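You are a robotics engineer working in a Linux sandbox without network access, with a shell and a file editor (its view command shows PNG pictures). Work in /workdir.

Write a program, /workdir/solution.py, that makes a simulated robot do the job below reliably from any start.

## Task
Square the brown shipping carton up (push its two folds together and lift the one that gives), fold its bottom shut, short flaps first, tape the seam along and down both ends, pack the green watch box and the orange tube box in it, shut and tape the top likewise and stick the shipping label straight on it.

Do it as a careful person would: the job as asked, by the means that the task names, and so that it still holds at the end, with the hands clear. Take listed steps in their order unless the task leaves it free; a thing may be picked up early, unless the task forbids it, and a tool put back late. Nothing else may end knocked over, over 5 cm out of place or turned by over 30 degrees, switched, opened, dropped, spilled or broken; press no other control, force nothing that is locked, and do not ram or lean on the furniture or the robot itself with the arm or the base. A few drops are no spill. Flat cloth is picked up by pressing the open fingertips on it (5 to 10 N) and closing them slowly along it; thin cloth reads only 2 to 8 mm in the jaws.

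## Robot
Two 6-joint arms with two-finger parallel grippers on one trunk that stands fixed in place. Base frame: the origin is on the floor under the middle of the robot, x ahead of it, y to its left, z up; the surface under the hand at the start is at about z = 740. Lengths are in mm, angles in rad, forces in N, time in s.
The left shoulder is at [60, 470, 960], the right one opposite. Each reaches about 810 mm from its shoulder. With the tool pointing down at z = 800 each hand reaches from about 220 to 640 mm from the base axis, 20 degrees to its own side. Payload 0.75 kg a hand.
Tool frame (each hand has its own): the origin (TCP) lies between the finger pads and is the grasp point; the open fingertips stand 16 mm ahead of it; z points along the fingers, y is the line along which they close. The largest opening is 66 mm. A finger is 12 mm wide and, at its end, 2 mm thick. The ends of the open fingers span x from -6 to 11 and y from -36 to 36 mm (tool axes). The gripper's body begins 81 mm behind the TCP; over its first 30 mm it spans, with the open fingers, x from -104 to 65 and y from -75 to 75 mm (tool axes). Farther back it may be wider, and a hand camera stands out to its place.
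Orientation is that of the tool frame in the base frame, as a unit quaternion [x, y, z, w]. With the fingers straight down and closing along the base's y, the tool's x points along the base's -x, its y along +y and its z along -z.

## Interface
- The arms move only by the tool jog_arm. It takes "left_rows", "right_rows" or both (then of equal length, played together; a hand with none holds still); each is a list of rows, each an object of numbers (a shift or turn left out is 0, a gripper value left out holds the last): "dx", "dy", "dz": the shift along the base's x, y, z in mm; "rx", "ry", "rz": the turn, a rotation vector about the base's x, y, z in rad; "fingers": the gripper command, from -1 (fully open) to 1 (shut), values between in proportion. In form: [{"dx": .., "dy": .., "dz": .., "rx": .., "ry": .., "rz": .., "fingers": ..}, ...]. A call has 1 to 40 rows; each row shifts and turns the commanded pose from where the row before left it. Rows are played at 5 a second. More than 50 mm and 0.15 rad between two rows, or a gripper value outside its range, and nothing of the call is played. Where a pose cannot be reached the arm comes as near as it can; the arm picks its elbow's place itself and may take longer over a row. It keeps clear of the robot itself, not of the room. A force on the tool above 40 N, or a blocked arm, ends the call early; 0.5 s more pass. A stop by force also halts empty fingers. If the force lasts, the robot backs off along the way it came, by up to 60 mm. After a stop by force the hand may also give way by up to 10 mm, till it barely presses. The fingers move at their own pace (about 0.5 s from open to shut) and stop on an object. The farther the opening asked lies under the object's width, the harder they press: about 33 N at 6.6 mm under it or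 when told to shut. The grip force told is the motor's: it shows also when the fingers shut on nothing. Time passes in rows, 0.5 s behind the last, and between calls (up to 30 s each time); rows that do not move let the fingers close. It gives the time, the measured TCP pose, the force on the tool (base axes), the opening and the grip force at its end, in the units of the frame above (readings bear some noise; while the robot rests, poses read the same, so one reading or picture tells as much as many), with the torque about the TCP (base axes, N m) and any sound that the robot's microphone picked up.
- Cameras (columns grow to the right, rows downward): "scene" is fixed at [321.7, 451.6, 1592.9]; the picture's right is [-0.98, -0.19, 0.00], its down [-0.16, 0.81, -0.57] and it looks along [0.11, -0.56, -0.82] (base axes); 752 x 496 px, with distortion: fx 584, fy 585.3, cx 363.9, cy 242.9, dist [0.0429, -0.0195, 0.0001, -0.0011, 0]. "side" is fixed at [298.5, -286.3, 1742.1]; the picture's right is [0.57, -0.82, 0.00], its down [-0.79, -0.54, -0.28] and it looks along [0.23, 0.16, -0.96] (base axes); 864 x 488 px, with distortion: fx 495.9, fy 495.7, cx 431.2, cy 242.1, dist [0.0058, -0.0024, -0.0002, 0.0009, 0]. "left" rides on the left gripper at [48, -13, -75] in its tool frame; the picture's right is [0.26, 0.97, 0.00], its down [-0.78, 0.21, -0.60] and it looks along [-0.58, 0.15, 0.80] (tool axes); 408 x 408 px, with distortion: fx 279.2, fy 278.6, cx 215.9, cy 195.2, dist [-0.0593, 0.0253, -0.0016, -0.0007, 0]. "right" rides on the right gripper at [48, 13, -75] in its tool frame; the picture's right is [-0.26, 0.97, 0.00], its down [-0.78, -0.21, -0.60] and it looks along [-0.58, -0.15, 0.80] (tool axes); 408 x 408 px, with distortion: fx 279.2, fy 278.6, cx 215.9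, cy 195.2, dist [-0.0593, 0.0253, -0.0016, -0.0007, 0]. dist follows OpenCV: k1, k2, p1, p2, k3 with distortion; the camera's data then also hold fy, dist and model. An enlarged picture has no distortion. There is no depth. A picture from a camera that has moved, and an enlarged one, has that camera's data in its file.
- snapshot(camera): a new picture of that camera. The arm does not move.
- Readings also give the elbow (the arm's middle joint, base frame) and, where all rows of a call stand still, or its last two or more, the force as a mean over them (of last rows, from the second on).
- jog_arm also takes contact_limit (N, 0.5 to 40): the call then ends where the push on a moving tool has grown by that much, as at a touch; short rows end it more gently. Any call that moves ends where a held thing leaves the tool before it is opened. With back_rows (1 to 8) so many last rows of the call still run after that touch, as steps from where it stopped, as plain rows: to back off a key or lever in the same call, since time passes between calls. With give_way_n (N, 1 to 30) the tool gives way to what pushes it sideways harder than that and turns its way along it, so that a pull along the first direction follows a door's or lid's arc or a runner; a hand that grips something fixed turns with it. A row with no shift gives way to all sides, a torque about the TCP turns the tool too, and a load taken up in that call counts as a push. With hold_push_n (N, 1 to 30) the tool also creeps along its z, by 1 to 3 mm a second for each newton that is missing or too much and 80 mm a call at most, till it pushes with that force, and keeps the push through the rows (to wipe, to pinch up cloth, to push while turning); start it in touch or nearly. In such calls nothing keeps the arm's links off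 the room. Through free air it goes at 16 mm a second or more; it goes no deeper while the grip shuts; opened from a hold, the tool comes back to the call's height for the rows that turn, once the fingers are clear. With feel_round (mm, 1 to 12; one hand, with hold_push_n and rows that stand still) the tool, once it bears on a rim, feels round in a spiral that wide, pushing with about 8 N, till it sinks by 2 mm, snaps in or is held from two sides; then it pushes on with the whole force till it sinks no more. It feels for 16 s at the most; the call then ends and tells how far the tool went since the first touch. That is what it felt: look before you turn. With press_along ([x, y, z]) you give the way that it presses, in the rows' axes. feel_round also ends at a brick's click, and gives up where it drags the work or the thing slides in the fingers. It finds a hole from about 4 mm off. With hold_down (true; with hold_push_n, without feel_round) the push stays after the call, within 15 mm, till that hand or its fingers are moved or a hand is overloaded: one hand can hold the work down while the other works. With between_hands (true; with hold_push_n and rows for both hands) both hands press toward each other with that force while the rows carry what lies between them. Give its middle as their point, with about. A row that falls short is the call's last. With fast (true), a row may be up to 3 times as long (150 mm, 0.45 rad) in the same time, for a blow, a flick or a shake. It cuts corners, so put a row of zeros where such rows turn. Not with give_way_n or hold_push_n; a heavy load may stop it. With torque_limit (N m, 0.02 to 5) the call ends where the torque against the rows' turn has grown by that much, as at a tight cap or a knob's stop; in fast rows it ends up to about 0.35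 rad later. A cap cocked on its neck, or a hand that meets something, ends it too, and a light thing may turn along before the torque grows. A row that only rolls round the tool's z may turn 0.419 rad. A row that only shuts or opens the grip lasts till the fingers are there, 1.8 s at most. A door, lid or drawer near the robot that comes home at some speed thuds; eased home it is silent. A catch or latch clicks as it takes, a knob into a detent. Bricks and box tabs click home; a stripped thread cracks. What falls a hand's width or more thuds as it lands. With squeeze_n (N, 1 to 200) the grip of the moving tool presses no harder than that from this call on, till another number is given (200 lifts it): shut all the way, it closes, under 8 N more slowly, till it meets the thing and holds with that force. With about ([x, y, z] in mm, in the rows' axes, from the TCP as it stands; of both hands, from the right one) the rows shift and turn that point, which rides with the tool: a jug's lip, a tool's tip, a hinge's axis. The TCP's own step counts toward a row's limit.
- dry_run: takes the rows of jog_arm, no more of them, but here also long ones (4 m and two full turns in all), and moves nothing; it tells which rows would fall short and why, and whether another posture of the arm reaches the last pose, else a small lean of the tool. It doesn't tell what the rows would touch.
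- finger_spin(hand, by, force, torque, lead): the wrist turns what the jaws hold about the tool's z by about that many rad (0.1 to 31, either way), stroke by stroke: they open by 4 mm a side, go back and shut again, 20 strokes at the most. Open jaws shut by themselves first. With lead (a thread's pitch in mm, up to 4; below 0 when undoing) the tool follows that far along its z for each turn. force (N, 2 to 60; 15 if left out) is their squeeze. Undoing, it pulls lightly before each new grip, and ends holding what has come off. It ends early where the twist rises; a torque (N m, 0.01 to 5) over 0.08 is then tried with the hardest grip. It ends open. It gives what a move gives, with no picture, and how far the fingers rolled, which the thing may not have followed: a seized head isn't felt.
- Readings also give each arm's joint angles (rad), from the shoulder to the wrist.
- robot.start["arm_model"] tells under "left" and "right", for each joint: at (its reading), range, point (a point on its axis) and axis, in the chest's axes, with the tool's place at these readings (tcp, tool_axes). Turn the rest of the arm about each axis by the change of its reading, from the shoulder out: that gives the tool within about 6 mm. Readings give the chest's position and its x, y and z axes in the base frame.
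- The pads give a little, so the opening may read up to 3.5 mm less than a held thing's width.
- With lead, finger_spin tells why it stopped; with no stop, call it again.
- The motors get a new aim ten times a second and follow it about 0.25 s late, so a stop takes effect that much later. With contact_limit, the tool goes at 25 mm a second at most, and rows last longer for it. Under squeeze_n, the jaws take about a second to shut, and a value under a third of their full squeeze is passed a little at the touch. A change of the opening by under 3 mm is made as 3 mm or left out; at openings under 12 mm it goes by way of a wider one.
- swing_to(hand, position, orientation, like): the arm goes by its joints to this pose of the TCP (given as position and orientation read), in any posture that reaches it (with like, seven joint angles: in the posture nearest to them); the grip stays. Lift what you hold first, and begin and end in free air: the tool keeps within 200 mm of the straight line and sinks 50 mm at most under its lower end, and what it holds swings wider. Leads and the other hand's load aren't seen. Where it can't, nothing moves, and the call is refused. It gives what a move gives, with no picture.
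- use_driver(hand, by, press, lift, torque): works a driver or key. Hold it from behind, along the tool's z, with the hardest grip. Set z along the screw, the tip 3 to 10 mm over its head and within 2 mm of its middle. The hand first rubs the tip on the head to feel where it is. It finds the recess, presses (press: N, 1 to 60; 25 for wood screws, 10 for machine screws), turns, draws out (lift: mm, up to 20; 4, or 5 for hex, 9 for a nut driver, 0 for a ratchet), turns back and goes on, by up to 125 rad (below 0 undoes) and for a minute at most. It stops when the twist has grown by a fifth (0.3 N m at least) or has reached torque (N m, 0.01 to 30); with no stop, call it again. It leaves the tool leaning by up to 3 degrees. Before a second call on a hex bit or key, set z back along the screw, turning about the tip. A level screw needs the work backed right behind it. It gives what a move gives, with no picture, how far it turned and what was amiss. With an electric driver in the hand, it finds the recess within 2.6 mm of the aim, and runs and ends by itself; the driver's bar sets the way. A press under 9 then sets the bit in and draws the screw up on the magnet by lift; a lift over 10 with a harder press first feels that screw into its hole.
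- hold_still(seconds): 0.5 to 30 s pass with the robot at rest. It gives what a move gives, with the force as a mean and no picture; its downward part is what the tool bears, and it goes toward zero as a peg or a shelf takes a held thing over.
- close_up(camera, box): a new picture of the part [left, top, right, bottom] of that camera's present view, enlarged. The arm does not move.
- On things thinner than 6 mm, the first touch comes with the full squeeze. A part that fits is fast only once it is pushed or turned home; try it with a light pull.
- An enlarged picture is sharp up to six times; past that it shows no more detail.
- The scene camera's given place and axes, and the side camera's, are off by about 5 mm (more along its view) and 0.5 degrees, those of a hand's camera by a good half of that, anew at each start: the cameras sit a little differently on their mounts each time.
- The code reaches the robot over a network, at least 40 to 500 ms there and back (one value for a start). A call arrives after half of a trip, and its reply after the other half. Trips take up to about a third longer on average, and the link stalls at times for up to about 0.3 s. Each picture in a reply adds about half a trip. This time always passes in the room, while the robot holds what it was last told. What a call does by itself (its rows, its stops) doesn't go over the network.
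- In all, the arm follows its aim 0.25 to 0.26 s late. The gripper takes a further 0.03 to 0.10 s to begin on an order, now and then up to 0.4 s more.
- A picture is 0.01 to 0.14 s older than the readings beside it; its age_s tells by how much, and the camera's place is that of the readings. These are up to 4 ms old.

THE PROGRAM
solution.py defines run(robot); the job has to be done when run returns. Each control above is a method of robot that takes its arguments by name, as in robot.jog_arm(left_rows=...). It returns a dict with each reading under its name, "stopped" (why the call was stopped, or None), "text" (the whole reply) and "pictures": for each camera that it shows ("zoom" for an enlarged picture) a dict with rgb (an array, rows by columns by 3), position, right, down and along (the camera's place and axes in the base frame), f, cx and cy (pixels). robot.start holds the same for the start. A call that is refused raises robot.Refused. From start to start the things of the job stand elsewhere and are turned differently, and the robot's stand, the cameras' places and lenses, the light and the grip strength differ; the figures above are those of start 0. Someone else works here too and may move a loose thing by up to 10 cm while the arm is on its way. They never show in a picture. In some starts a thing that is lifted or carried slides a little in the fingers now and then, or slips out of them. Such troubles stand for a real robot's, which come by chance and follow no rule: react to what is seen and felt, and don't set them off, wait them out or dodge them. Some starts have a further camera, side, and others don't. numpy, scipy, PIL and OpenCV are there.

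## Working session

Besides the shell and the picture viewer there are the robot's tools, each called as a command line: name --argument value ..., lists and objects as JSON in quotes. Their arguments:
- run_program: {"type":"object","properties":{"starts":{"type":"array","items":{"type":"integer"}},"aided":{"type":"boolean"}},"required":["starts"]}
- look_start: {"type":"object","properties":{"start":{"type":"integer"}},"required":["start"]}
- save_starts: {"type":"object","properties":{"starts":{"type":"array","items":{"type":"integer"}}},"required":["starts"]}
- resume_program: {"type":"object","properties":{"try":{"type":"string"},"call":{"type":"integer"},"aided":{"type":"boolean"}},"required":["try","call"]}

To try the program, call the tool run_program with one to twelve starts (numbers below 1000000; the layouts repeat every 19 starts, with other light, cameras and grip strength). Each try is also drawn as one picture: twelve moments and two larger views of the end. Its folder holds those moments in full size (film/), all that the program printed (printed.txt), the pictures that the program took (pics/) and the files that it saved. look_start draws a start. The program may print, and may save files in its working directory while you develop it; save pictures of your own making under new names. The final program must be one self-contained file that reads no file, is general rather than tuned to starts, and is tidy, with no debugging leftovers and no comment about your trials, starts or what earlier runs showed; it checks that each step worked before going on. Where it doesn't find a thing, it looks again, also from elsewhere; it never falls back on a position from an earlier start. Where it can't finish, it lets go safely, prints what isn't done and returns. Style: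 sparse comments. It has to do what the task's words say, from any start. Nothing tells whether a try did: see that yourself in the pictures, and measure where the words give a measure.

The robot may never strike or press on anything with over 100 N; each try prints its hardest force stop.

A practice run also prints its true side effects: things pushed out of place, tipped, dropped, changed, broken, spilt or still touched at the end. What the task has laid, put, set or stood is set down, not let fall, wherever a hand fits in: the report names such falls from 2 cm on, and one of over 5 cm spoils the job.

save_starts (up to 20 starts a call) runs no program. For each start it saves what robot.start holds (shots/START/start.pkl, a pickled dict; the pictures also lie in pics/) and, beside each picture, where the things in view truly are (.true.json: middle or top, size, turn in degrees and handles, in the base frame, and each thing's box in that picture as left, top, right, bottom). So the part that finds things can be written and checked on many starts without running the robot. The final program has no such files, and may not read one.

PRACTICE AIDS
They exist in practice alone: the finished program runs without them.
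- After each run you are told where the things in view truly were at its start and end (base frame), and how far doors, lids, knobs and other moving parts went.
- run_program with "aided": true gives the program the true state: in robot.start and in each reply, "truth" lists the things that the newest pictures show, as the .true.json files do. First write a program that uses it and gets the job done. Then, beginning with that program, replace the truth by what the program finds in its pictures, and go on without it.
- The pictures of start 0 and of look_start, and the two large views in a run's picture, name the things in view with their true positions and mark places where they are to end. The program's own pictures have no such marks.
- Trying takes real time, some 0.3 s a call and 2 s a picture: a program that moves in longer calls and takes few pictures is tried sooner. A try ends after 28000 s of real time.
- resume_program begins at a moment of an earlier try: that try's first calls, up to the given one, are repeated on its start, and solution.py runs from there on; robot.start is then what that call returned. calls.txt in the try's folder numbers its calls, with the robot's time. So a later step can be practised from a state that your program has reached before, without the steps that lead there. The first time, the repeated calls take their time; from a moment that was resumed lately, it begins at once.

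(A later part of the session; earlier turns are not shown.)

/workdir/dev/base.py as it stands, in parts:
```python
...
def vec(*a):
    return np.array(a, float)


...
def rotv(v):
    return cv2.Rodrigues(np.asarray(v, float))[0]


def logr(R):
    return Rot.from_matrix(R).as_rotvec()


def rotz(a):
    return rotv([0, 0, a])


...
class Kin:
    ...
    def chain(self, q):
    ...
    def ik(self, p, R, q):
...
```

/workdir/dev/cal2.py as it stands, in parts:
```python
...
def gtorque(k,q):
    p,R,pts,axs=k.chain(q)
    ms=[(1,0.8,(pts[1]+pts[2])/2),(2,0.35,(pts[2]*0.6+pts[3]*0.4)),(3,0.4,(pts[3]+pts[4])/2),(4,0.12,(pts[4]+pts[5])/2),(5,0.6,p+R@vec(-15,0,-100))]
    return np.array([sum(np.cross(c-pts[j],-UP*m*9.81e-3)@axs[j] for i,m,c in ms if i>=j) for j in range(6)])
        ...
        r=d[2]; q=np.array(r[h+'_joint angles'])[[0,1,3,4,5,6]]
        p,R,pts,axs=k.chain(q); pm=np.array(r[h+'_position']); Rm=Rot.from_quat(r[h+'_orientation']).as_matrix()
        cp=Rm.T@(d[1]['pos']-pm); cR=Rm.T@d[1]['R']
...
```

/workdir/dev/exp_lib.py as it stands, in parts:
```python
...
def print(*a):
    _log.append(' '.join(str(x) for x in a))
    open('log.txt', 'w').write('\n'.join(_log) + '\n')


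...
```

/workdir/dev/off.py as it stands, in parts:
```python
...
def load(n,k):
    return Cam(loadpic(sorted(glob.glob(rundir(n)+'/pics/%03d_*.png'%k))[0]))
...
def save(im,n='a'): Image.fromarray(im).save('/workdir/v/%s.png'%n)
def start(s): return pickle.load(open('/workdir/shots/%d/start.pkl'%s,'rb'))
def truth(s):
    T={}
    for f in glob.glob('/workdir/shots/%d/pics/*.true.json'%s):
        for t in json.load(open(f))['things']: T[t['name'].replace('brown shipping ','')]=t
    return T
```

View /workdir/start0/pics/000_scene.png

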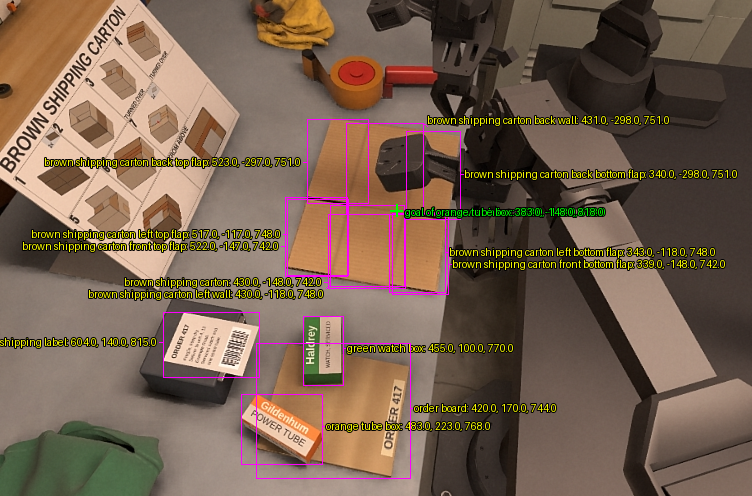

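```bash
cd /workdir; cat dev/cal1.py; echo ----; cat dev/cal3.py; echo ----; cat dev/lag2.py
```

```text
exec(open('/workdir/dev/off.py').read())
from scipy.ndimage import map_coordinates
def mkcam(d):
    c=Cam.__new__(Cam); c.__dict__.update(d); return c
def flat_edges():
    E=[]
    def add(a,b,inw):
        n=max(2,int(np.linalg.norm(vec(*a)-vec(*b))/7))
        for t in np.linspace(0.05,0.95,n):
            p=vec(*a)*(1-t)+vec(*b)*t
            z=min(12.2,7+p[0]*5.2/150)
            E.append([p[0],p[1],z,inw[0],inw[1],0])
    for s in (1,-1):
        add((153,129*s),(357,129*s),(0,-s))
        add((3,129*s),(147,129*s),(0,-s))
        add((357,56*s),(357,129*s),(-1,0)); add((3,56*s),(3,125*s),(1,0))
        add((147,56*s),(147,125*s),(-1,0)); add((153,56*s),(153,125*s),(1,0))
    add((0,-49),(0,49),(1,0)); add((360,-53),(360,53),(-1,0))
    E=np.array(E)
    m=(E[:,0]<150)&(abs(E[:,1])>128); E[m,2]=3.5
    return E
def search(cam,F,ok,P,N,T,rad):
    u=cam.project(P); t=cam.project(P+T)-u; t/=np.linalg.norm(t,axis=1)[:,None]
    n=np.c_[-t[:,1],t[:,0]]; n*=np.sign(((cam.project(P+N)-u)*n).sum(1))[:,None]
    s=np.arange(-rad,rad+0.1,0.5)
    X=u[:,None]+s[None,:,None]*n[:,None]
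    f=sum(map_coordinates(F,[X[...,1]+k*t[:,1,None],X[...,0]+k*t[:,0,None]],order=1) for k in (-1,0,1))/3
    o=map_coordinates(ok,[X[...,1],X[...,0]],order=0)
    g=f[:,4:]-f[:,:-4]; g*= (o[:,4:]*o[:,:-4]); sc=s[2:-2]
    i=np.clip(g.argmax(1),1,g.shape[1]-2); r=np.arange(len(u))
    a,b,c=g[r,i-1],g[r,i],g[r,i+1]
    d=sc[i]+0.5*np.clip(0.5*(a-c)/np.minimum(a-2*b+c,-1e-6),-1,1)
    good=(b>15)&(a>0)&(c>0)&(o[:,len(s)//2]>0)
    return u+d[:,None]*n,n,good
def fit(cam,ok,o,Rc,E):
    F=cv2.GaussianBlur(cam.rgb[...,0].astype(np.float32)-cam.rgb[...,2],(0,0),0.7)
    P=o+E[:,:3]@Rc.T; N=E[:,3:]@Rc.T; T=np.cross(N,UP)
    c=mkcam(cam.__dict__); p0,R0=cam.pos.copy(),cam.R.copy()
    x=np.zeros(6)
    def setx(x): c.pos=p0+x[:3]; c.R=rotv(x[3:]/300)@R0
    # coarse shift
    best=None; u=cam.project(P); ui=cam.project(P+N*2.5); uo=cam.project(P-N*2.5); Fb=cv2.GaussianBlur(F,(0,0),1.5)
    for a in np.radians(np.arange(-6,7,2)):
      M=rotz(a)[:2,:2]; m=vec(204,204)
      for dx in range(-36,37,3):
        for dy in range(-36,37,3):
            A=((ui-m)@M.T+m+[dx,dy]).astype(int); B=((uo-m)@M.T+m+[dx,dy]).astype(int)
            v=(A.min(1)>0)&(B.min(1)>0)&(A.max(1)<407)&(B.max(1)<407); A=A[v];B=B[v]
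            s=(np.clip(Fb[A[:,1],A[:,0]]-Fb[B[:,1],B[:,0]],0,40)*ok[B[:,1],B[:,0]]).sum()
            if best is None or s>best[0]: best=(s,(u-m)@M.T+m+[dx,dy])
    v=(u.min(1)>0)&(u.max(1)<407)
    x=least_squares(lambda x:(setx(x),np.r_[(c.project(P[v])-best[1][v]).ravel(),x[:3]*2])[1],x).x
    for rad in (8,6,4,3,3):
        setx(x); q,n,g=search(c,F,ok,P,N,T,rad)
        s=least_squares(lambda x:(setx(x),np.r_[((c.project(P[g])-q[g])*n[g]).sum(1),x*0.01])[1],x,loss='cauchy',f_scale=0.6); x=s.x
    setx(x); e=((c.project(P[g])-q[g])*n[g]).sum(1)
    return c,x,g,e,s.jac,(q,n)
if __name__=='__main__':
    data,T,model=pickle.load(open(rundir(9)+'/cal.pkl','rb'))
    E=flat_edges(); Rc=rotz(np.radians(-92.8)); o=vec(495,-155,740)-105*Rc[:,0]
    z=mkcam(data[1][1]); save(rect(z,o+UP*12,Rc[:,0],Rc[:,1],(-20,380),(-150,150),s=3))
    out=[]
    for h in ('left','right'):
        ims=np.array([d[1]['rgb'].max(2) for d in data if d[0]==h]); ok=(cv2.dilate((np.percentile(ims,85,axis=0)<80).astype(np.uint8),np.ones((7,7)))==0).astype(np.float32); ok[:2]=ok[-2:]=0; ok[:,:2]=ok[:,-2:]=0
        for _,d,r in [d for d in data if d[0]==h]:
            cam=mkcam(d); c,x,g,e,J,(q,n)=fit(cam,ok,o,Rc,E)
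            sd=np.sqrt(np.diag(np.linalg.inv(J.T@J)))*0.5
            print(h,g.sum(),'%.2f'%np.median(abs(e)),x[:3],np.degrees(x[3:]/300),sd[:3])
            out.append((h,{k:v for k,v in d.items() if k!='rgb'},r,c.pos,c.R,E[g],q[g],n[g]))
    pickle.dump((out,model,o,Rc),open('v/cal_fit.pkl','wb'))
----
src=open('/workdir/dev/cal2.py').read()
exec(src[:src.index("for h in ('left'")])
for h in ('left','right'):
    D=[d for d in out if d[0]==h and len(d[5])>70]
    k=Kin(model[h],vec(0,0,960),np.eye(3)); s=1 if h=='left' else -1
    st=start(12); c0=Cam(st['pictures'][h]); p0,R0,_,_=k.chain(np.array(st[h+'_joint angles'])[[0,1,3,4,5,6]])
    cp=R0.T@(c0.pos-p0); cR=R0.T@c0.R; print(cp,cR)
    rows=[]
    for d in D:
        r=d[2]; q=np.array(r[h+'_joint angles'])[[0,1,3,4,5,6]]
        Rm=d[1]['R']@cR.T; pm=d[1]['pos']-Rm@cp
        q1,e=k.ik(pm,Rm,q)
        p,R,pts,axs=k.chain(q1)
        rows.append((q1,pm,Rm,p,R,gtorque(k,q1),d))
    def campose(x,r,use):
        q,pm,Rm,p,R,tq,d=r
        dq=x[:6]/300+use[0]*x[6:12]/300*tq+use[1]*x[12:18]/300*np.tanh(tq/0.03)
        p1,R1,pts,_=k.chain(q+dq); p1=p1+pm-p; R1=R1@R.T@Rm
        p1=p1+use[3]*(x[30]*unit(pts[2]-pts[1])+x[31]*unit(pts[4]-pts[2]))
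        B=rotv(use[2]*x[27:30]/300*[1,1,0]); p1=B@(p1-pts[1])+pts[1]+use[2]*x[24:27]; R1=B@R1
        return p1+R1@(cp+x[18:21]), R1@rotv(x[21:24]/300)@cR
    W=np.r_[[0.02]*6,[0.5]*6,[0.5]*6,[1.0]*3,[2.0]*3,[0.1]*8]
    def res(x,use,sep=False):
        e=[]
        for r in rows:
            d=r[-1]; c=Cam.__new__(Cam); c.__dict__.update(d[1]); c.pos,c.R=campose(x,r,use)
            e.append(((c.project(o+d[5][:,:3]@Rc.T)-d[6])*d[7]).sum(1))
        return e if sep else np.r_[np.concatenate(e),x*W*0.5]
    for use in ((0,0,0,0),(0,0,1,0),(1,0,1,0),(1,1,1,0),(1,1,0,1),(1,1,1,1)):
        x=least_squares(res,np.zeros(32),args=(use,)).x
        x=least_squares(res,x,args=(use,),loss='soft_l1',f_scale=0.5).x
        e=res(x,use,True)
        print(use,'med %.3f'%np.median(abs(np.concatenate(e))),'off',np.degrees(x[:6]/300),'comp',np.degrees(x[6:12]/300),'play',np.degrees(x[12:18]/300),'\n      cam',x[18:21],np.degrees(x[21:24]/300),'base',x[24:27],np.degrees(x[27:30]/300),x[30:])
----
src=open('/workdir/dev/cal2.py').read()
exec(src[:src.index("for h in ('left'")])
data,model=pickle.load(open('runs/010_start12/lag.pkl','rb'))
h='left'; k=Kin(model[h],vec(0,0,960),np.eye(3))
np.set_printoptions(precision=1)
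for d in [d for d in data if d[0]==h][:25]:
    p,R=k.chain(d[2])[:2]; p1,R1=k.chain(d[5])[:2]
    print('dcmd',((d[2]-d[1])*1000).astype(int),'dq',((d[5]-d[3])*1000).astype(int),'e',((d[2]-d[5])*1000).astype(int),p-p1,np.degrees(logr(R@R1.T)),np.array(d[7]))
```

```bash
cd /workdir; cat dev/cal2.py | head -30; cat > dev/lag3.py <<'E'
src=open('/workdir/dev/cal2.py').read()
exec(src[:src.index("for h in ('left'")])
np.set_printoptions(precision=1)
for s in (12,3):
  data,model=pickle.load(open('runs/010_start%d/lag.pkl'%s,'rb')); st=start(s)
  for h in ('left','right'):
    k=Kin(model[h],vec(0,0,960),np.eye(3))
    q0=np.array(st[h+'_joint angles'])[[0,1,3,4,5,6]]
    ps=np.array(st[h+'_position']); Rs=Rot.from_quat(st[h+'_orientation']).as_matrix()
    D=[d for d in data if d[0]==h]
    C=[k.chain(d[2])[:2] for d in D]
    S=np.array([np.tanh((d[5]-d[3])/0.002) for d in D]); G=np.array([gtorque(k,d[5]) for d in D])
    def res(x,mode):
        off=x[:6]/1000
        pt,Rt=k.chain(q0+off)[:2]; pt=pt+x[6:9]; Rt=rotv(x[9:12]/1000)@Rt
        e=[]
        for d,(p,R),sg,g in zip(D,C,S,G):
            pc,Rc_=p-ps+pt,R@Rs.T@Rt
            p1,R1,pts,axs=k.chain(d[5]+off)
            J=np.hstack([np.cross(axs,p1-pts),axs]).T
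            dq=np.linalg.solve(J,np.r_[pc-p1,logr(Rc_@R1.T)])*1000
            e.append(dq-sg*x[12:18]-mode*x[18:24]*g)
        return np.array(e)
    for mode in (0,1):
        x=least_squares(lambda x:np.r_[res(x,mode).ravel(),x*0.01],np.zeros(24),loss='soft_l1',f_scale=3).x
        e=res(x,mode)
        print(s,h,mode,'off deg',np.degrees(x[:6]/1000),'start',x[6:12],'fric',x[12:18],'grav',x[18:],'\n     rms',np.sqrt((e**2).mean(0)),'med',np.median(abs(e),0))
E
python3 dev/lag3.py
```

```text
exec(open('/workdir/dev/off.py').read())
np.set_printoptions(precision=2)
out,model,o,Rc=pickle.load(open('v/cal_fit.pkl','rb'))
def gtorque(k,q):
    p,R,pts,axs=k.chain(q)
    ms=[(1,0.8,(pts[1]+pts[2])/2),(2,0.35,(pts[2]*0.6+pts[3]*0.4)),(3,0.4,(pts[3]+pts[4])/2),(4,0.12,(pts[4]+pts[5])/2),(5,0.6,p+R@vec(-15,0,-100))]
    return np.array([sum(np.cross(c-pts[j],-UP*m*9.81e-3)@axs[j] for i,m,c in ms if i>=j) for j in range(6)])
for h in ('left','right'):
    D=[d for d in out if d[0]==h and len(d[5])>70]
    k=Kin(model[h],vec(0,0,960),np.eye(3))
    rows=[]
    for d in D:
        r=d[2]; q=np.array(r[h+'_joint angles'])[[0,1,3,4,5,6]]
        p,R,pts,axs=k.chain(q); pm=np.array(r[h+'_position']); Rm=Rot.from_quat(r[h+'_orientation']).as_matrix()
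        cp=Rm.T@(d[1]['pos']-pm); cR=Rm.T@d[1]['R']
        rows.append((q,pm,Rm,p,R,cp,cR,gtorque(k,q),d))
    print(h,'fk err',np.abs([r[1]-r[3] for r in rows]).max(0), 'cam',rows[0][5],rows[5][5])
    def campose(x,r,use):
        q,pm,Rm,p,R,cp,cR,tq,d=r
        dq=x[:6]/300+use[0]*x[6:12]/300*tq+use[1]*x[12:18]/300*np.tanh(tq/0.03)
        p1,R1,pts,_=k.chain(q+dq); p1=p1+pm-p; R1=R1@R.T@Rm
        B=rotv(use[2]*x[27:30]/300); p1=B@(p1-pts[1])+pts[1]+use[2]*x[24:27]; R1=B@R1
        return p1+R1@(cp+x[18:21]), R1@rotv(x[21:24]/300)@cR
    def res(x,use,sep=False):
        e=[]
        for r in rows:
            d=r[-1]; c=Cam.__new__(Cam); c.__dict__.update(d[1]); c.pos,c.R=campose(x,r,use)
            e.append(((c.project(o+d[5][:,:3]@Rc.T)-d[6])*d[7]).sum(1))
        return e if sep else np.r_[np.concatenate(e),x*0.02]
    for use in ((0,0,0),(1,0,0),(1,1,0),(1,0,1),(1,1,1)):
12 left 0 off deg [-0.  -0.9 -0.5 -0.1  0.   7.1] start [ 0.4  1.6 -1.1  1.3  4.3  1.8] fric [1.6 9.4 5.2 2.9 3.8 2.5] grav [0. 0. 0. 0. 0. 0.] 
     rms [2.3 5.7 6.2 3.8 3.8 4.1] med [1.8 3.3 3.4 2.1 2.8 2.6]
12 left 1 off deg [-0.  -0.4  0.7 -0.  -0.   5.7] start [  3.4  -1.7   9.  -21.4 -15.9   1.8] fric [ 1.6 11.   4.9  2.9  3.8  2.4] grav [-0.  -1.4 -6.7 -9.2 -1.7  0.1] 
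     rms [2.3 5.7 5.5 3.2 3.5 4.1] med [1.8 3.  3.6 1.7 2.6 2.9]
12 right 0 off deg [ 0.  -1.1 -0.6  0.   0.3  6.6] start [-0.2  0.6 -1.7 -3.6  3.8 -1.5] fric [ 1.7 11.5  4.6  2.2  2.5  0.8] grav [0. 0. 0. 0. 0. 0.] 
     rms [2.2 5.2 6.6 5.1 3.7 5.2] med [1.5 3.2 2.9 3.  2.5 3.4]
12 right 1 off deg [ 0.  -0.6  0.5  0.   0.2  8.4] start [  2.    3.3   7.6  18.7 -13.9  -1.7] fric [ 1.7 12.1  4.2  2.4  2.4  0.7] grav [ 0.  -1.4 -5.7 -9.  -2.2 10.9] 
     rms [2.3 4.9 5.6 4.6 3.7 5.1] med [1.5 3.4 2.4 1.9 2.2 3.5]
3 left 0 off deg [ 0.  -1.  -0.5 -0.1  0.1 -3.2] start [ 0.1  0.3 -1.   3.6  4.3  0.4] fric [2.  9.  5.  3.5 3.4 2.6] grav [0. 0. 0. 0. 0. 0.] 
     rms [1.8 5.2 5.4 4.1 4.1 3.5] med [1.3 2.7 2.5 2.3 2.7 2.3]
3 left 1 off deg [ 0.  -0.4  0.3  0.   0.   0.2] start [  1.3  -0.8   7.9 -14.2 -11.5   0.4] fric [ 2.  10.7  5.1  3.   3.3  2.6] grav [  0.   -1.7  -4.  -10.4  -3.    1.8] 
     rms [1.9 4.8 5.  3.3 4.  3.5] med [1.3 2.4 1.9 1.6 2.5 2.2]
3 right 0 off deg [ 0.  -1.2 -0.3  0.   0.1  7.8] start [-0.4  0.1 -1.9 -5.8  6.4 -0.8] fric [ 1.2 11.8  5.2  2.7  3.6  2. ] grav [0. 0. 0. 0. 0. 0.] 
     rms [2.2 6.4 5.9 4.7 3.9 5.1] med [1.4 3.7 3.5 3.3 2.5 3.5]
3 right 1 off deg [ 0.  -0.5  0.6  0.   0.   7.9] start [  2.1   2.3   7.   12.1 -13.8  -0.5] fric [ 1.2 12.2  4.5  2.1  3.4  1.9] grav [  0.   -1.8  -4.4 -10.   -3.8 -22.3] 
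     rms [2.2 5.8 5.2 3.9 3.7 5.1] med [1.3 3.7 2.7 1.9 2.4 3.2]
```

```bash
cd /workdir; python3 dev/lag2.py; cat dev/lag1.py
```

```text
dcmd [ 267  401  -56 -979 -241  768] dq [ 267  370  -24 -976 -262  741] e [  3  16  -9 -12   8  26] [ 2.9 -1.  -1.4] [ 0.4 -0.8  0.8] [-2.   0.7  0.9]
dcmd [-13  30  14 -44  78 -24] dq [ -8  30   4 -45  74 -21] e [  0  17   0 -11  12  22] [ 0.1  1.8 -4.1] [ 0.9 -0.   1. ] [-1.  -0.7  0.3]
dcmd [-13 -31  22  -7  43 -48] dq [-14 -11  16  -6  46 -50] e [  0  -2   5 -13   8  23] [-1.4  2.1  2.2] [ 0.6 -1.   0.8] [ 4.  -1.4 -0.9]
dcmd [  1 -10  12   4   7   9] dq [ 0 -9 12  0  2  3] e [ 2 -3  6 -9 13 30] [-2.8  1.7  1.9] [ 0.5 -1.2  1.2] [ 3.7 -1.1 -0.7]
dcmd [-12   9  30 -39 -41 -36] dq [-12  -2  28 -34 -34 -34] e [  2   7   9 -14   7  29] [-1.2  1.4 -2.5] [ 0.8 -0.6  0.7] [ 2.8 -1.4  1.3]
dcmd [  718   281  -311   680  -208 -1949] dq [  714   288  -315   685  -159 -1939] e [  6   1  13 -19 -40  18] [ 1.6 -4.3 -3.6] [-1.2 -1.4 -0.6] [-2.   2.8 -0.4]
dcmd [ -74   45   51 -113   12   97] dq [ -74   45   39 -103    2   83] e [  6   0  25 -28 -31  32] [ 0.5  1.  -5.3] [-0.1 -1.5 -0.3] [ 0.  -0.1  1.9]
dcmd [ 25  -7  -8  -8  51 -85] dq [ 20   0   2 -11  52 -81] e [ 11  -7  14 -26 -32  28] [ 1.  -4.3  0.3] [-1.1 -1.9 -0.7] [-0.3  1.9 -1.1]
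dcmd [-18 -29  17   1  36   0] dq [-10 -16  14  -1  33   4] e [  2 -20  18 -23 -29  23] [ 2.9 -1.   4.5] [-1.4 -2.  -0.3] [ 2.8 -2.8 -0.7]
dcmd [ -8   5  -1 -30 -21  42] dq [ -8  -2   0 -27 -12  34] e [  2 -12  17 -26 -38  31] [ 3.9 -2.5  1.6] [-1.6 -2.2 -0.3] [-0.1 -1.3 -0.6]
dcmd [-613  157 -642  408  357 2377] dq [-608  136 -611  376  312 2407] e [ -2   9 -14   5   7   1] [ 1.4 -0.8 -0.5] [-0.3  0.2  0.2] [-4.9  1.8 -1.1]
dcmd [ -26  -21  -26 -107  -47   -7] dq [ -27    2  -38 -102  -38   -4] e [  0 -14  -2   0  -2  -1] [0.5 0.  8.5] [-0.5 -1.  -0.1] [ 1.9 -0.2 -0.2]
dcmd [ 27  52 -40  44 -35 166] dq [ 26  27 -32  35 -35 159] e [  0   9 -10   8  -2   4] [ 1.9 -2.6 -2.3] [-0.6 -0.   0.2] [-4.2  2.3 -0.4]
dcmd [  0   6 -14 -19   4  -9] dq [  0   9 -13 -16   1  -4] e [  0   6 -11   6   1   0] [ 1.6 -1.6 -0.4] [-0.4 -0.   0.1] [-5.4  2.6 -1.9]
dcmd [  4 -18   9 -21  41  -6] dq [  3  -2   0 -18  38  -7] e [ 0 -9 -1  3  3  0] [-1.  -0.7  5.4] [-0.4 -0.3  0. ] [-0.2  0.  -0.6]
dcmd [  520   360  -203  -599  -604 -1163] dq [  515   335  -175  -566  -611 -1181] e [  6  15 -28 -29   9  18] [ 2.1 -3.2  3.5] [-0.1 -1.5  0.5] [-3.6  5.3  0.2]
dcmd [ -32   -7 -106   60  -19  -20] dq [ -31    9 -100   58  -20  -26] e [  5  -1 -33 -27  11  25] [ 2.5 -2.3 17.4] [-1.4 -2.1  1. ] [-1.7  2.  -2. ]
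dcmd [ 37  26  11 -80  24  27] dq [ 33  13   1 -78  16  32] e [ 10  11 -24 -28  19  20] [-0.9 -2.5  4.1] [ 0.  -1.3  0.8] [ 0.4 -1.3  1.2]
dcmd [-10  12   7 -47   2 -30] dq [ -5  14   7 -43   6 -35] e [  4  10 -24 -32  16  25] [ 2.2 -0.   5.8] [-0.2 -1.6  1.1] [-5.2  5.6  0.7]
dcmd [ 13   9 -16 -21   2  -5] dq [ 12   7 -13 -27   7  -2] e [  6  13 -26 -26  11  21] [ 1.1 -2.3  4.6] [-0.4 -1.4  0.7] [-4.6  6.   0.5]
dcmd [   33   -17   159  1436  -248 -1942] dq [   28    12    93  1404  -176 -1913] e [ 10 -16  38   5 -59  -7] [-1.6 -4.   1.7] [-1.4 -1.3  0.8] [ 0.6 -1.2  1.3]
dcmd [ 34  -7 -35  45 156  16] dq [ 39  -2 -30  42 151  16] e [  6 -21  33   8 -54  -7] [ 0.7 -4.3  6.5] [-1.8 -1.2  1. ] [-3.3  4.6 -0.8]
dcmd [-44  57 -93  40 -46  74] dq [-46  50 -86  40 -49  74] e [  7 -14  26   7 -51  -8] [ 0.7 -4.8  4.8] [-1.6 -1.2  1. ] [-4.2  5.9  0.3]
dcmd [-10  15   4 -41 -47  -7] dq [-12  19  -5 -30 -35  -9] e [  9 -17  35  -2 -64  -6] [ 1.5 -4.5  3.6] [-1.4 -1.8  1.1] [-4.2  4.8  0.8]
dcmd [15  1  1 -5 17  9] dq [14  2  1 -5  5  7] e [ 10 -18  35  -3 -51  -4] [-1.4 -3.9  2.7] [-1.  -1.4  0.7] [-4.6  6.2  1. ]
src=open('/workdir/dev/cal2.py').read()
exec(src[:src.index("for h in ('left'")])
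W,H=380,230
im=np.full((H*3,W*4,3),255,np.uint8)
for n,col in (('010_start12',0),('010_start3',1)):
  data,model=pickle.load(open('runs/'+n+'/lag.pkl','rb'))
  for h in ('left','right'):
    k=Kin(model[h],vec(0,0,960),np.eye(3)); D=[d for d in data if d[0]==h]
    tq=np.array([gtorque(k,d[5]) for d in D]); e=np.array([d[2]-d[5] for d in D]); e1=np.array([d[2]-d[4] for d in D]); mv=np.array([d[5]-d[3] for d in D])
    for j in range(6):
        m=abs(mv[:,j])>0.012; s=np.sign(mv[m,j])
        A=np.c_[np.ones(m.sum()),tq[m,j],s,s*abs(tq[m,j])]
        x=np.linalg.lstsq(A,e[m,j]*1000,rcond=None)[0]
        print(n,h,j,m.sum(),x,'res %.1f'%np.std(A@x-e[m,j]*1000),'settle %.1f'%(1000*np.std(e1[:,j]-e[:,j])))
        for i in range(len(D)):
            X=(np.clip(mv[i,j],-.15,.15)/0.32+0.5)*W+W*((j%2)*2+col); Y=H*(j//2)+H/2-e[i,j]*1000*2.5
            cv2.circle(im,(int(X),int(Y)),2,(255,0,0) if h=='left' else (0,0,255),-1)
        cv2.line(im,(0,H*(j//2)+H//2),(W*4,H*(j//2)+H//2),(0,0,0))
save(im)
```

```bash
cd /workdir; cat >> dev/lag3.py <<'E'
    if s==12 and h=='left':
        e0=res(np.zeros(24),0); 
        for i in range(0,25,3): print(((D[i][2]-D[i][5])*1000).astype(int),e0[i],e[i])
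        print(k.tool, k.axis[5], k.tcp, k.point[5], Rs, k.chain(q0)[1])
E
python3 dev/lag3.py | sed -n 5,30p
```

```text
[  3  16  -9 -12   8  26] [  4.8  18.5 -10.4 -12.2  10.7  26.4] [-3.4  1.  -3.8  1.6  3.1 -1.9]
[ 2 -3  6 -9 13 30] [ 3.  -1.9  6.1 -9.1 16.3 31. ] [-2.8  1.   1.   0.4  2.2  1.3]
[  6   0  25 -28 -31  32] [  7.9   0.1  27.8 -31.  -33.6  33.3] [-1.8 -3.   5.7 -1.7 -4.2  0.2]
[  2 -12  17 -26 -38  31] [  4.6 -13.2  19.3 -28.3 -40.2  32. ] [-5.   3.5  0.8 -1.2 -3.4 -0.1]
[  0   9 -10   8  -2   4] [ -0.5  11.  -11.3  10.8  -0.9   3.1] [-0.3  6.  -2.8 -0.7  2.5  1.3]
[  6  15 -28 -29   9  18] [  7.5  17.6 -30.5 -31.3  12.7  19.2] [-2.6  3.8 -2.5  0.7  1.4 -3.8]
[  4  10 -24 -32  16  25] [  5.7  12.  -25.9 -34.8  19.2  26.6] [-1.2 -1.6 -7.5 -1.5 -0.1  3.2]
[  6 -21  33   8 -54  -7] [  7.1 -24.8  40.    6.9 -60.   -8.2] [-2.6 14.   5.6  3.7 -5.8  0.1]
[ 10 -18  35  -3 -51  -4] [ 11.7 -21.8  43.4  -4.5 -57.5  -5.8] [ 1.7  1.9 -0.9 -1.7 -2.4  2.2]
[[-1.  0. -0.]
 [ 0.  1.  0.]
 [ 0.  0. -1.]] [ 0. -0.  1.] [ 333.7  114.9 1007.6] [ 334.5  113.7 1102.6] [[-1.  0. -0.]
 [ 0.  1.  0.]
 [ 0.  0. -1.]] [[-1.  0. -0.]
 [ 0.  1.  0.]
 [ 0.  0. -1.]]
12 right 0 off deg [ 0.  -1.1 -0.6  0.   0.3  6.6] start [-0.2  0.6 -1.7 -3.6  3.8 -1.5] fric [ 1.7 11.5  4.6  2.2  2.5  0.8] grav [0. 0. 0. 0. 0. 0.] 
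     rms [2.2 5.2 6.6 5.1 3.7 5.2] med [1.5 3.2 2.9 3.  2.5 3.4]
12 right 1 off deg [ 0.  -0.6  0.5  0.   0.2  8.4] start [  2.    3.3   7.6  18.7 -13.9  -1.7] fric [ 1.7 12.1  4.2  2.4  2.4  0.7] grav [ 0.  -1.4 -5.7 -9.  -2.2 10.9] 
     rms [2.3 4.9 5.6 4.6 3.7 5.1] med [1.5 3.4 2.4 1.9 2.2 3.5]
3 left 0 off deg [ 0.  -1.  -0.5 -0.1  0.1 -3.2] start [ 0.1  0.3 -1.   3.6  4.3  0.4] fric [2.  9.  5.  3.5 3.4 2.6] grav [0. 0. 0. 0. 0. 0.] 
     rms [1.8 5.2 5.4 4.1 4.1 3.5] med [1.3 2.7 2.5 2.3 2.7 2.3]
3 left 1 off deg [ 0.  -0.4  0.3  0.   0.   0.2] start [  1.3  -0.8   7.9 -14.2 -11.5   0.4] fric [ 2.  10.7  5.1  3.   3.3  2.6] grav [  0.   -1.7  -4.  -10.4  -3.    1.8] 
     rms [1.9 4.8 5.  3.3 4.  3.5] med [1.3 2.4 1.9 1.6 2.5 2.2]
3 right 0 off deg [ 0.  -1.2 -0.3  0.   0.1  7.8] start [-0.4  0.1 -1.9 -5.8  6.4 -0.8] fric [ 1.2 11.8  5.2  2.7  3.6  2. ] grav [0. 0. 0. 0. 0. 0.] 
     rms [2.2 6.4 5.9 4.7 3.9 5.1] med [1.4 3.7 3.5 3.3 2.5 3.5]
```

```bash
cd /workdir; cat > dev/lag4.py <<'E'
src=open('/workdir/dev/cal2.py').read()
exec(src[:src.index("for h in ('left'")])
np.set_printoptions(precision=1)
for s in (12,3):
  data,model=pickle.load(open('runs/010_start%d/lag.pkl'%s,'rb')); st=start(s)
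  for h in ('left','right'):
    k=Kin(model[h],vec(0,0,960),np.eye(3))
    q0=np.array(st[h+'_joint angles'])[[0,1,3,4,5,6]]
    ps=np.array(st[h+'_position']); Rs=Rot.from_quat(st[h+'_orientation']).as_matrix()
    D=[d for d in data if d[0]==h]
    C=[k.chain(d[2])[:2] for d in D]
    S=np.array([np.tanh((d[5]-d[3])/0.002) for d in D]); G=np.array([gtorque(k,d[5]) for d in D])
    TQ=[]
    for d in D:
        p1,R1,pts,axs=k.chain(d[5]); TQ.append(np.cross(axs,p1-pts)@np.array(d[7])/1000+axs@np.array(d[8]))
    TQ=np.array(TQ)
    def res(x,mode):
        pt,Rt=ps+x[6:9],rotv(x[9:12]/1000)@Rs
        e=[]
        for d,(p,R),sg,g in zip(D,C,TQ,G):
            pc,Rc_=p-ps+pt,R@Rs.T@Rt
            qc,_=k.ik(pc,Rc_,d[2])
            e.append((qc-d[5])*1000-x[:6]*mode-sg*x[12:18]-x[18:24]*g)
        return np.array(e)
    for mode in (0,1):
        x=least_squares(lambda x:np.r_[res(x,mode).ravel(),x*0.01],np.zeros(24),loss='soft_l1',f_scale=2,diff_step=None,x_scale=1,jac='2-point').x if 0 else None
        x=np.zeros(24)
        for it in range(3):
            r0=res(x,mode).ravel(); Jm=np.array([(res(x+np.eye(24)[i]*5,mode).ravel()-r0)/5 for i in range(24)]).T
            w=1/np.sqrt(1+(r0/3)**2) if it else np.ones(len(r0))
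            x=x-np.linalg.solve((Jm.T*w)@Jm+1e-4*np.eye(24),(Jm.T*w)@r0)
        e=res(x,mode)
        print(s,h,mode,'off',x[:6],'start',x[6:12],'compl',x[12:18],'grav',x[18:],'\n     rms',np.sqrt((e**2).mean(0)),'med',np.median(abs(e),0), 'tq fric',np.round(np.median(TQ*S,0)*100),'G0',gtorque(k,q0))
E
python3 dev/lag4.py
```

```text
12 left 0 off [0. 0. 0. 0. 0. 0.] start [  1.4   0.6   8.  -15.5 -11.    0.6] compl [ -0.5 -14.5  -6.1  -7.5   0.2 -29.3] grav [  0.   -1.7  -2.8 -11.1  -4.3   6.5] 
     rms [2.7 9.9 5.8 4.1 5.2 4.7] med [2.  7.  3.2 2.9 3.5 3.4] tq fric [  0.  -8. -66.  -2.   1.  -0.] G0 [ 0.   6.2  3.4  0.1  0.  -0. ]
12 left 1 off [  -0.1  -27.1    9.1   -1.3   -0.8 -537. ] start [   1.6    0.5    8.   -16.7   -8.6 -537.1] compl [ -0.6  -8.3  -6.1  -7.9   0.7 -32.6] grav [  0.    2.2  -5.8 -10.1  -6.2  -2.7] 
     rms [2.7 8.5 5.8 4.2 5.2 5. ] med [2.  5.2 2.7 2.8 4.  4.1] tq fric [  0.  -8. -66.  -2.   1.  -0.] G0 [ 0.   6.2  3.4  0.1  0.  -0. ]
12 right 0 off [0. 0. 0. 0. 0. 0.] start [  0.1   0.8   7.9  16.3 -11.4  -1.8] compl [ -0.6 -13.3  -5.7  -7.8  -0.2 -19.6] grav [  0.   -2.1  -2.9 -11.2  -2.8  10.6] 
     rms [2.8 9.3 6.4 4.8 4.5 5.5] med [2.  6.4 3.6 3.4 3.1 4. ] tq fric [  0. -15. -60.  -2.  -1.  -0.] G0 [ 0.   5.6  3.4  0.1  0.  -0. ]
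12 right 1 off [  0.4 -10.5  20.    0.2   4.6  28.7] start [ -0.3   0.8   9.1  15.8 -11.5 -30.1] compl [ -0.6 -13.1  -5.3  -9.1  -0.3 -23.8] grav [ 0.  -0.8 -9.2 -9.1 -3.7 17.9] 
     rms [2.7 9.1 6.  4.9 4.2 5.2] med [2.  5.3 3.4 3.3 3.3 3.6] tq fric [  0. -15. -60.  -2.  -1.  -0.] G0 [ 0.   5.6  3.4  0.1  0.  -0. ]
3 left 0 off [0. 0. 0. 0. 0. 0.] start [  0.6  -0.2   9.6 -16.4 -10.4   0.4] compl [  0.3 -13.5  -5.1  -4.   -1.6  -4.5] grav [  0.   -2.   -2.9 -11.1  -4.1   1.2] 
     rms [2.6 8.9 4.8 4.5 5.  4.5] med [2.  4.8 2.8 2.7 3.5 2.9] tq fric [  0. -19. -70.  -1.  -1.  -0.] G0 [ 0.   6.9  3.4  0.1  0.  -0. ]
3 left 1 off [   0.3  -17.7    7.1    0.7    0.8 -242.7] start [   0.5   -0.3   10.   -17.4   -9.4 -242.2] compl [ 0.3 -9.7 -5.2 -4.5 -1.6 -4.6] grav [  0.    0.5  -5.3 -11.4  -4.2  13.8] 
     rms [2.6 8.2 4.8 4.4 4.9 4.5] med [1.8 4.9 3.  2.8 3.5 2.8] tq fric [  0. -19. -70.  -1.  -1.  -0.] G0 [ 0.   6.9  3.4  0.1  0.  -0. ]
3 right 0 off [0. 0. 0. 0. 0. 0.] start [  0.    1.    7.   11.1 -12.2  -0.1] compl [ -0.  -12.4  -5.7  -6.   -1.4  -9.6] grav [  0.   -2.2  -1.5 -12.3  -6.1   3.3] 
     rms [2.5 8.9 5.6 4.4 4.9 5.6] med [1.5 5.5 2.9 2.2 3.1 3.1] tq fric [  0. -18. -70.  -3.   0.  -0.] G0 [ 0.   5.4  3.4  0.1  0.1 -0. ]
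3 right 1 off [  1.3 -14.5  17.   -0.3   1.4 -20.3] start [ -0.5   1.2   7.7  10.8 -11.9  21. ] compl [ -0.1 -13.   -5.2  -6.3  -1.6 -10. ] grav [  0.   -0.3  -6.5 -11.   -4.5   7.7] 
     rms [2.5 8.4 5.3 4.4 4.9 5.4] med [1.4 4.9 2.6 2.6 3.  3. ] tq fric [  0. -18. -70.  -3.   0.  -0.] G0 [ 0.   5.4  3.4  0.1  0.1 -0. ]
```

```bash
cd /workdir; cat > dev/lag5.py <<'E'
src=open('/workdir/dev/cal2.py').read()
exec(src[:src.index("for h in ('left'")])
np.set_printoptions(precision=1)
W,H=380,260
im=np.full((H*2,W*3,3),255,np.uint8)
for s in (12,3):
  data,model=pickle.load(open('runs/010_start%d/lag.pkl'%s,'rb')); st=start(s)
  for h in ('left','right'):
    k=Kin(model[h],vec(0,0,960),np.eye(3))
    q0=np.array(st[h+'_joint angles'])[[0,1,3,4,5,6]]
    ps=np.array(st[h+'_position']); Rs=Rot.from_quat(st[h+'_orientation']).as_matrix()
    D=[d for d in data if d[0]==h]
    g=vec(0,-2,-3.5,-10,-3,0)/1000
    pt,Rt=k.chain(q0+g*gtorque(k,q0))[:2]; pt=pt+ps-k.chain(q0)[0]
    L=[]
    for d in D:
        p,R=k.chain(d[2])[:2]; qc,_=k.ik(p-ps+pt,R@Rs.T@Rt,d[2])
        L.append((qc-d[5]-g*gtorque(k,d[5]))*1000)
    L=np.array(L); M=np.array([d[5]-d[3] for d in D])*1000
    for j in range(6):
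        for i in range(len(D)):
            X=(np.arcsinh(M[i,j]/10)/12+0.5)*W+W*(j%3); Y=H*(j//3)+H/2-L[i,j]*5
            cv2.circle(im,(int(X),int(Y)),2,{'12left':(255,0,0),'12right':(0,0,255),'3left':(255,150,0),'3right':(0,180,0)}[str(s)+h],-1)
        for v in (-10,0,10): cv2.line(im,(0,H*(j//3)+H//2-5*v),(W*3,H*(j//3)+H//2-5*v),(0,0,0) if v==0 else (200,200,200))
        cv2.line(im,(W*(j%3),0),(W*(j%3),2*H),(0,0,0))
save(im)
E
python3 dev/lag5.py
```

```text
(no output)
```

View /workdir/v/a.png

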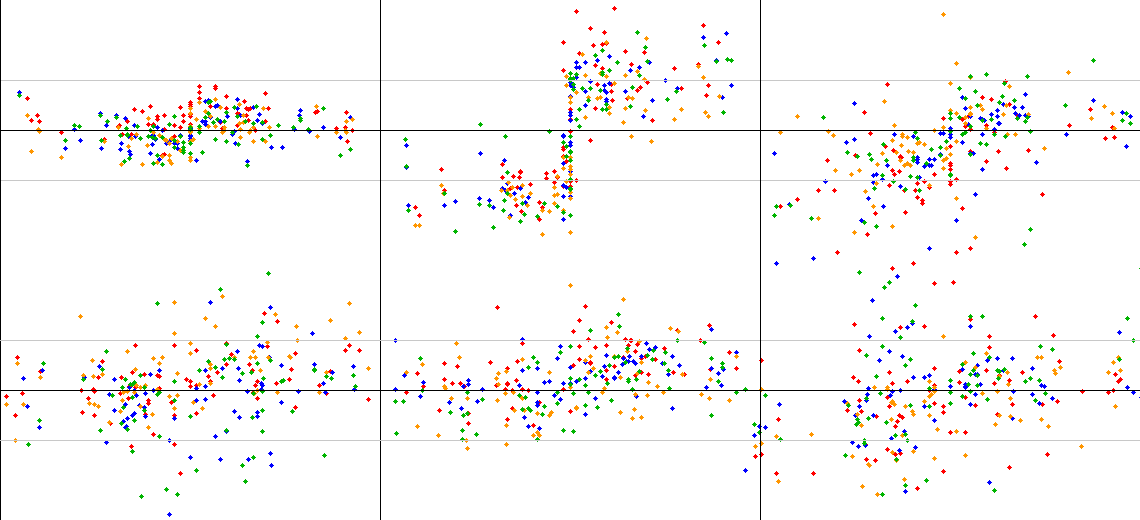

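```bash
cd /workdir; cat > dev/top.py <<'E'
exec(open('/workdir/dev/off.py').read())
S=0.3; W,H=330,230
im=np.full((H*4,W*5,3),255,np.uint8)
for s in range(19):
    T=truth(s); ox,oy=(s%5)*W,(s//5)*H
    px=lambda p:(int(ox+(420-p[1])*S),int(oy+(860-p[0])*S))
    if s==0: print({n:{k:v for k,v in t.items() if k not in('box','name')} for n,t in T.items() if 'flap' not in n and 'wall' not in n})
    for x in range(200,800,100): cv2.line(im,px((x,420)),px((x,-660)),(225,225,225))
    for y in range(-600,401,100): cv2.line(im,px((120,y)),px((850,y)),(225,225,225) if y else (150,150,150))
    for n,t in T.items():
        if 'flap' in n or 'wall' in n or 'goal' in n or 'centre' not in t or 'size' not in t: continue
        c=np.array(t['centre'][:2],float); a=np.radians(t.get('yaw',0)); R=rotz(a)[:2,:2]; sz=np.array(t['size'][:2])/2
        if n=='carton': c=c+R@[75,0]; sz=vec(180,129); cv2.circle(im,px(c-R@[180,0]),3,(255,0,0),-1)
        P=[px(c+R@(sz*k)) for k in ([1,1],[1,-1],[-1,-1],[-1,1])]
        sub=im[oy:oy+H,ox:ox+W].copy(); col={'carton':(160,100,0),'tape gun':(255,0,0)}.get(n,(0,150,0) if 'green' in n else (255,140,0) if 'orange' in n else (0,0,0))
        cv2.polylines(sub,[np.array(P)-[ox,oy]],True,col); im[oy:oy+H,ox:ox+W]=sub
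    cv2.putText(im,str(s),(ox+3,oy+H-5),0,0.6,(0,0,255),2); cv2.rectangle(im,(ox,oy),(ox+W,oy+H),(0,0,0))
save(im)
E
python3 dev/top.py
```

```text
{'carton': {'centre': [430.0, -148.0, 742.0], 'size': [210.0, 106.0, 4.0], 'yaw': -90.0, 'tilt': 0, 'foot_top_z': [740.0, 743.0]}, 'green watch box': {'centre': [455.0, 100.0, 770.0], 'size': [90.0, 55.0, 42.0], 'yaw': -77.0, 'tilt': 0, 'foot_top_z': [749.0, 791.0]}, 'carton inside': {'top': [383.0, -148.0, 818.0], 'size': [198.0, 138.0], 'yaw': -90.0}, 'orange tube box': {'centre': [483.0, 223.0, 768.0], 'size': [105.0, 38.0, 38.0], 'yaw': 162.0, 'tilt': 0, 'foot_top_z': [749.0, 787.0]}, 'shipping label': {'centre': [604.0, 140.0, 815.0], 'size': [76.0, 114.0, 0.0], 'yaw': -90.0, 'tilt': 0, 'foot_top_z': [814.0, 816.0]}, 'order board': {'centre': [420.0, 170.0, 744.0], 'size': [160.0, 190.0, 9.0], 'yaw': -90.0, 'tilt': 0, 'foot_top_z': [740.0, 749.0]}}
```

View /workdir/v/a.png

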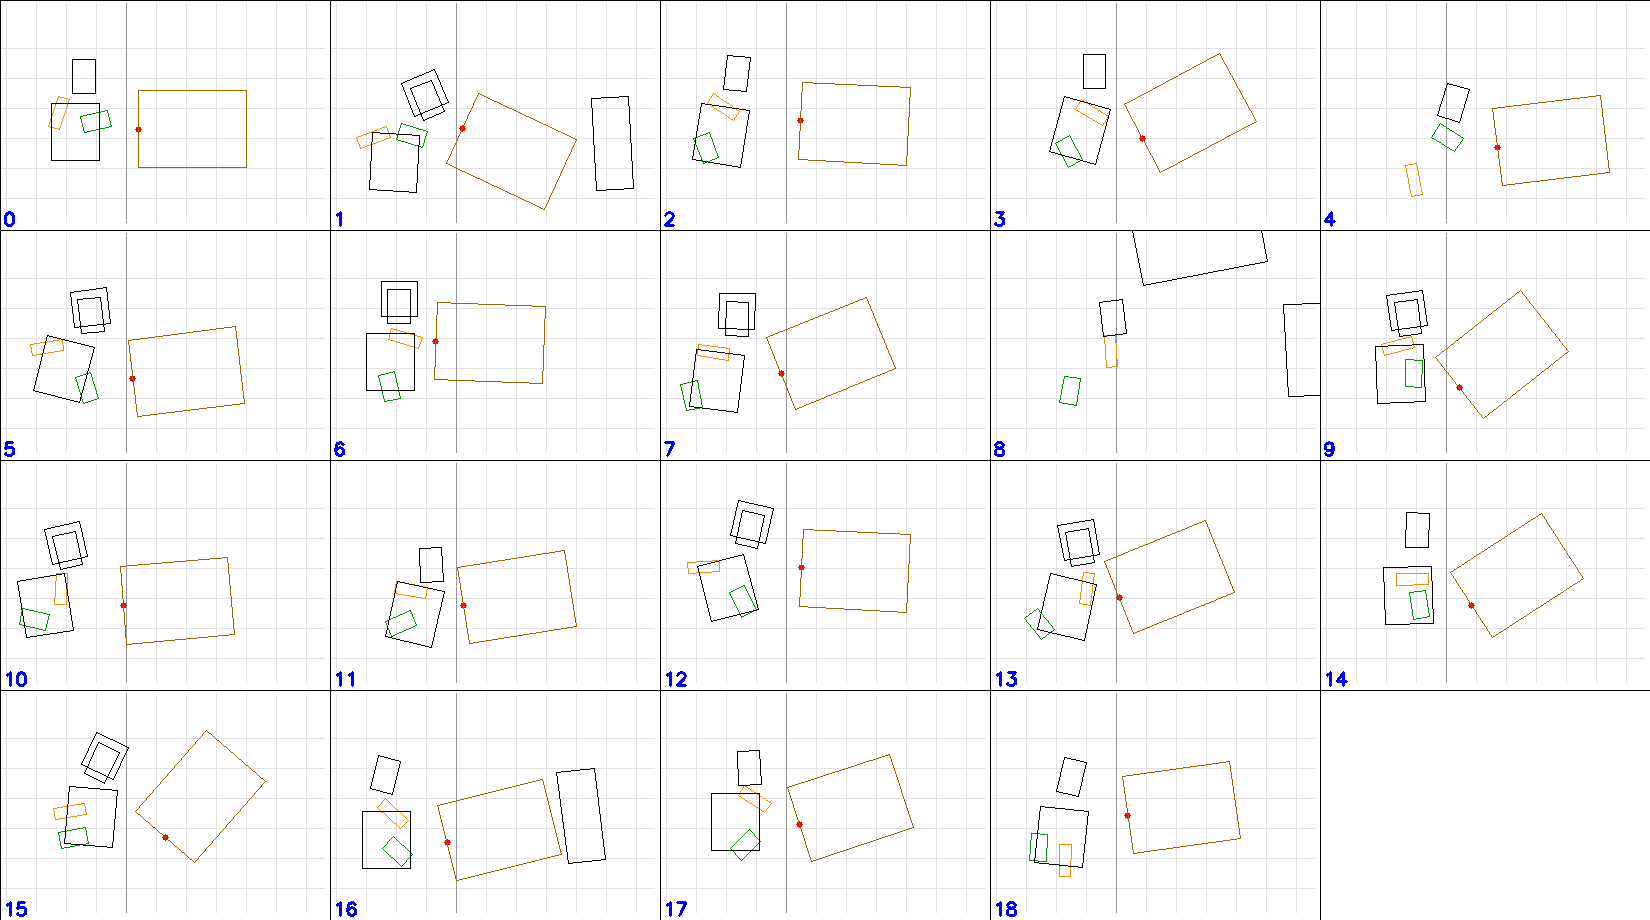

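```bash
cd /workdir; python3 - <<'E'
exec(open('/workdir/dev/off.py').read())
np.set_printoptions(precision=3)
for s in (0,7):
  st=start(s)
  for h in ('left','right'):
    k=Kin(st['arm_model'][h],np.array(st['chest position']),st['chest axes'])
    p,R,pts,axs=k.chain(np.zeros(6))
    print(s,h,'at',k.at,'range',k.range.tolist()); print(np.c_[pts,axs].round(2).tolist()); print(p,R.round(3).tolist())
print(st.keys()); print(st['text'][:1500])
E
```

```text
0 left at [1.064 0.336 1.151 0.    1.672 1.06 ] range [[-3.05433, 3.05433], [-1.81514, 1.22173], [0.03491, 3.10669], [-3.05433, 3.05433], [-1.8326, 2.19911], [-3.05433, 3.05433]]
[[60.1, 469.9, 912.0, 0.0, 0.0, -1.0], [60.1, 469.9, 960.1, 0.0, 1.0, 0.0], [119.62, 469.91, 1260.1, 0.0, 1.0, 0.0], [119.6, 469.85, 1460.13, 0.0, -0.0, -1.0], [119.58, 469.89, 1560.13, -0.0, 1.0, 0.0], [119.64, 469.87, 1664.95, 0.0, 0.0, -1.0]]
[ 119.567  469.864 1759.859] [[1.0, 0.001, -0.001], [-0.001, 1.0, -0.0], [0.001, 0.0, 1.0]]
0 right at [0.891 0.205 1.29  0.001 1.66  0.886] range [[-3.05433, 3.05433], [-1.81514, 1.22173], [0.03491, 3.10669], [-3.05433, 3.05433], [-1.8326, 2.19911], [-3.05433, 3.05433]]
[[60.1, -470.1, 912.1, 0.0, 0.0, 1.0], [60.1, -470.1, 960.1, -0.0, 1.0, 0.0], [119.63, -470.09, 1260.09, -0.0, 1.0, -0.0], [119.67, -470.12, 1460.12, 0.0, 0.0, 1.0], [119.59, -470.02, 1560.12, -0.0, 1.0, -0.0], [119.56, -470.06, 1664.93, -0.0, 0.0, 1.0]]
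[ 119.49  -470.057 1759.933] [[1.0, -0.001, -0.001], [0.001, 1.0, 0.0], [0.001, -0.0, 1.0]]
7 left at [0.696 0.103 1.733 0.001 1.321 0.692] range [[-3.05433, 3.05433], [-1.81514, 1.22173], [0.03491, 3.10669], [-3.05433, 3.05433], [-1.8326, 2.19911], [-3.05433, 3.05433]]
[[60.1, 470.0, 912.1, 0.0, 0.0, -1.0], [60.1, 470.0, 960.1, -0.0, 1.0, 0.0], [119.64, 470.01, 1260.14, -0.0, 1.0, 0.0], [119.71, 470.03, 1460.12, -0.0, -0.0, -1.0], [119.68, 470.04, 1560.16, -0.0, 1.0, -0.0], [119.67, 469.98, 1664.88, -0.0, -0.0, -1.0]]
[ 119.622  470.019 1759.889] [[1.0, 0.001, -0.001], [-0.001, 1.0, 0.0], [0.001, -0.0, 1.0]]
7 right at [0.942 0.451 1.206 0.002 1.5   0.936] range [[-3.05433, 3.05433], [-1.81514, 1.22173], [0.03491, 3.10669], [-3.05433, 3.05433], [-1.8326, 2.19911], [-3.05433, 3.05433]]
[[60.1, -470.0, 912.0, 0.0, 0.0, 1.0], [60.1, -470.0, 960.1, 0.0, 1.0, 0.0], [119.68, -469.96, 1260.1, 0.0, 1.0, -0.0], [119.66, -470.04, 1460.06, 0.0, 0.0, 1.0], [119.65, -470.04, 1560.08, -0.0, 1.0, -0.0], [119.69, -469.99, 1664.89, 0.0, 0.0, 1.0]]
[ 119.578 -469.993 1759.904] [[1.0, -0.001, -0.001], [0.001, 1.0, 0.0], [0.001, -0.0, 1.0]]
dict_keys(['stopped', 'text', 'time_s', 'left_position', 'left_orientation', 'left_force', 'left_torque', 'left_opening', 'left_grip_force', 'left_joint angles', 'left_elbow', 'right_position', 'right_orientation', 'right_force', 'right_torque', 'right_opening', 'right_grip_force', 'right_joint angles', 'right_elbow', 'chest position', 'chest axes', 'pictures', 'arm_model'])
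time_s: 0.0
left_position: [348.8, 228.3, 974.0]
left_orientation: [0.002, 1.0, 0.004, -0.006]
left_force: [-0.8, 0.5, -0.6]
left_torque: [-0.01, -0.03, -0.01]
left_opening: 66.0
left_grip_force: 0.0
left_joint angles: [0.696, 0.103, 0.0, 1.733, 0.002, 1.321, 0.691]
left_elbow: [128.9, 412.0, 1252.2]
right_position: [342.0, -81.6, 978.4]
right_orientation: [-0.003, 1.0, -0.006, -0.005]
right_force: [0.6, 0.9, -0.2]
right_torque: [0.01, 0.0, 0.0]
right_opening: 66.0
right_grip_force: 0.0
right_joint angles: [0.942, 0.452, 0.0, 1.206, 0.002, 1.501, 0.937]
right_elbow: [168.2, -321.0, 1203.9]
chest position: [0.1, -0.0, 960.1]
chest axes: [[1.0, 0.0, 0.0], [0.0, 1.0, 0.0], [0.0, 0.0, 1.0]]
```

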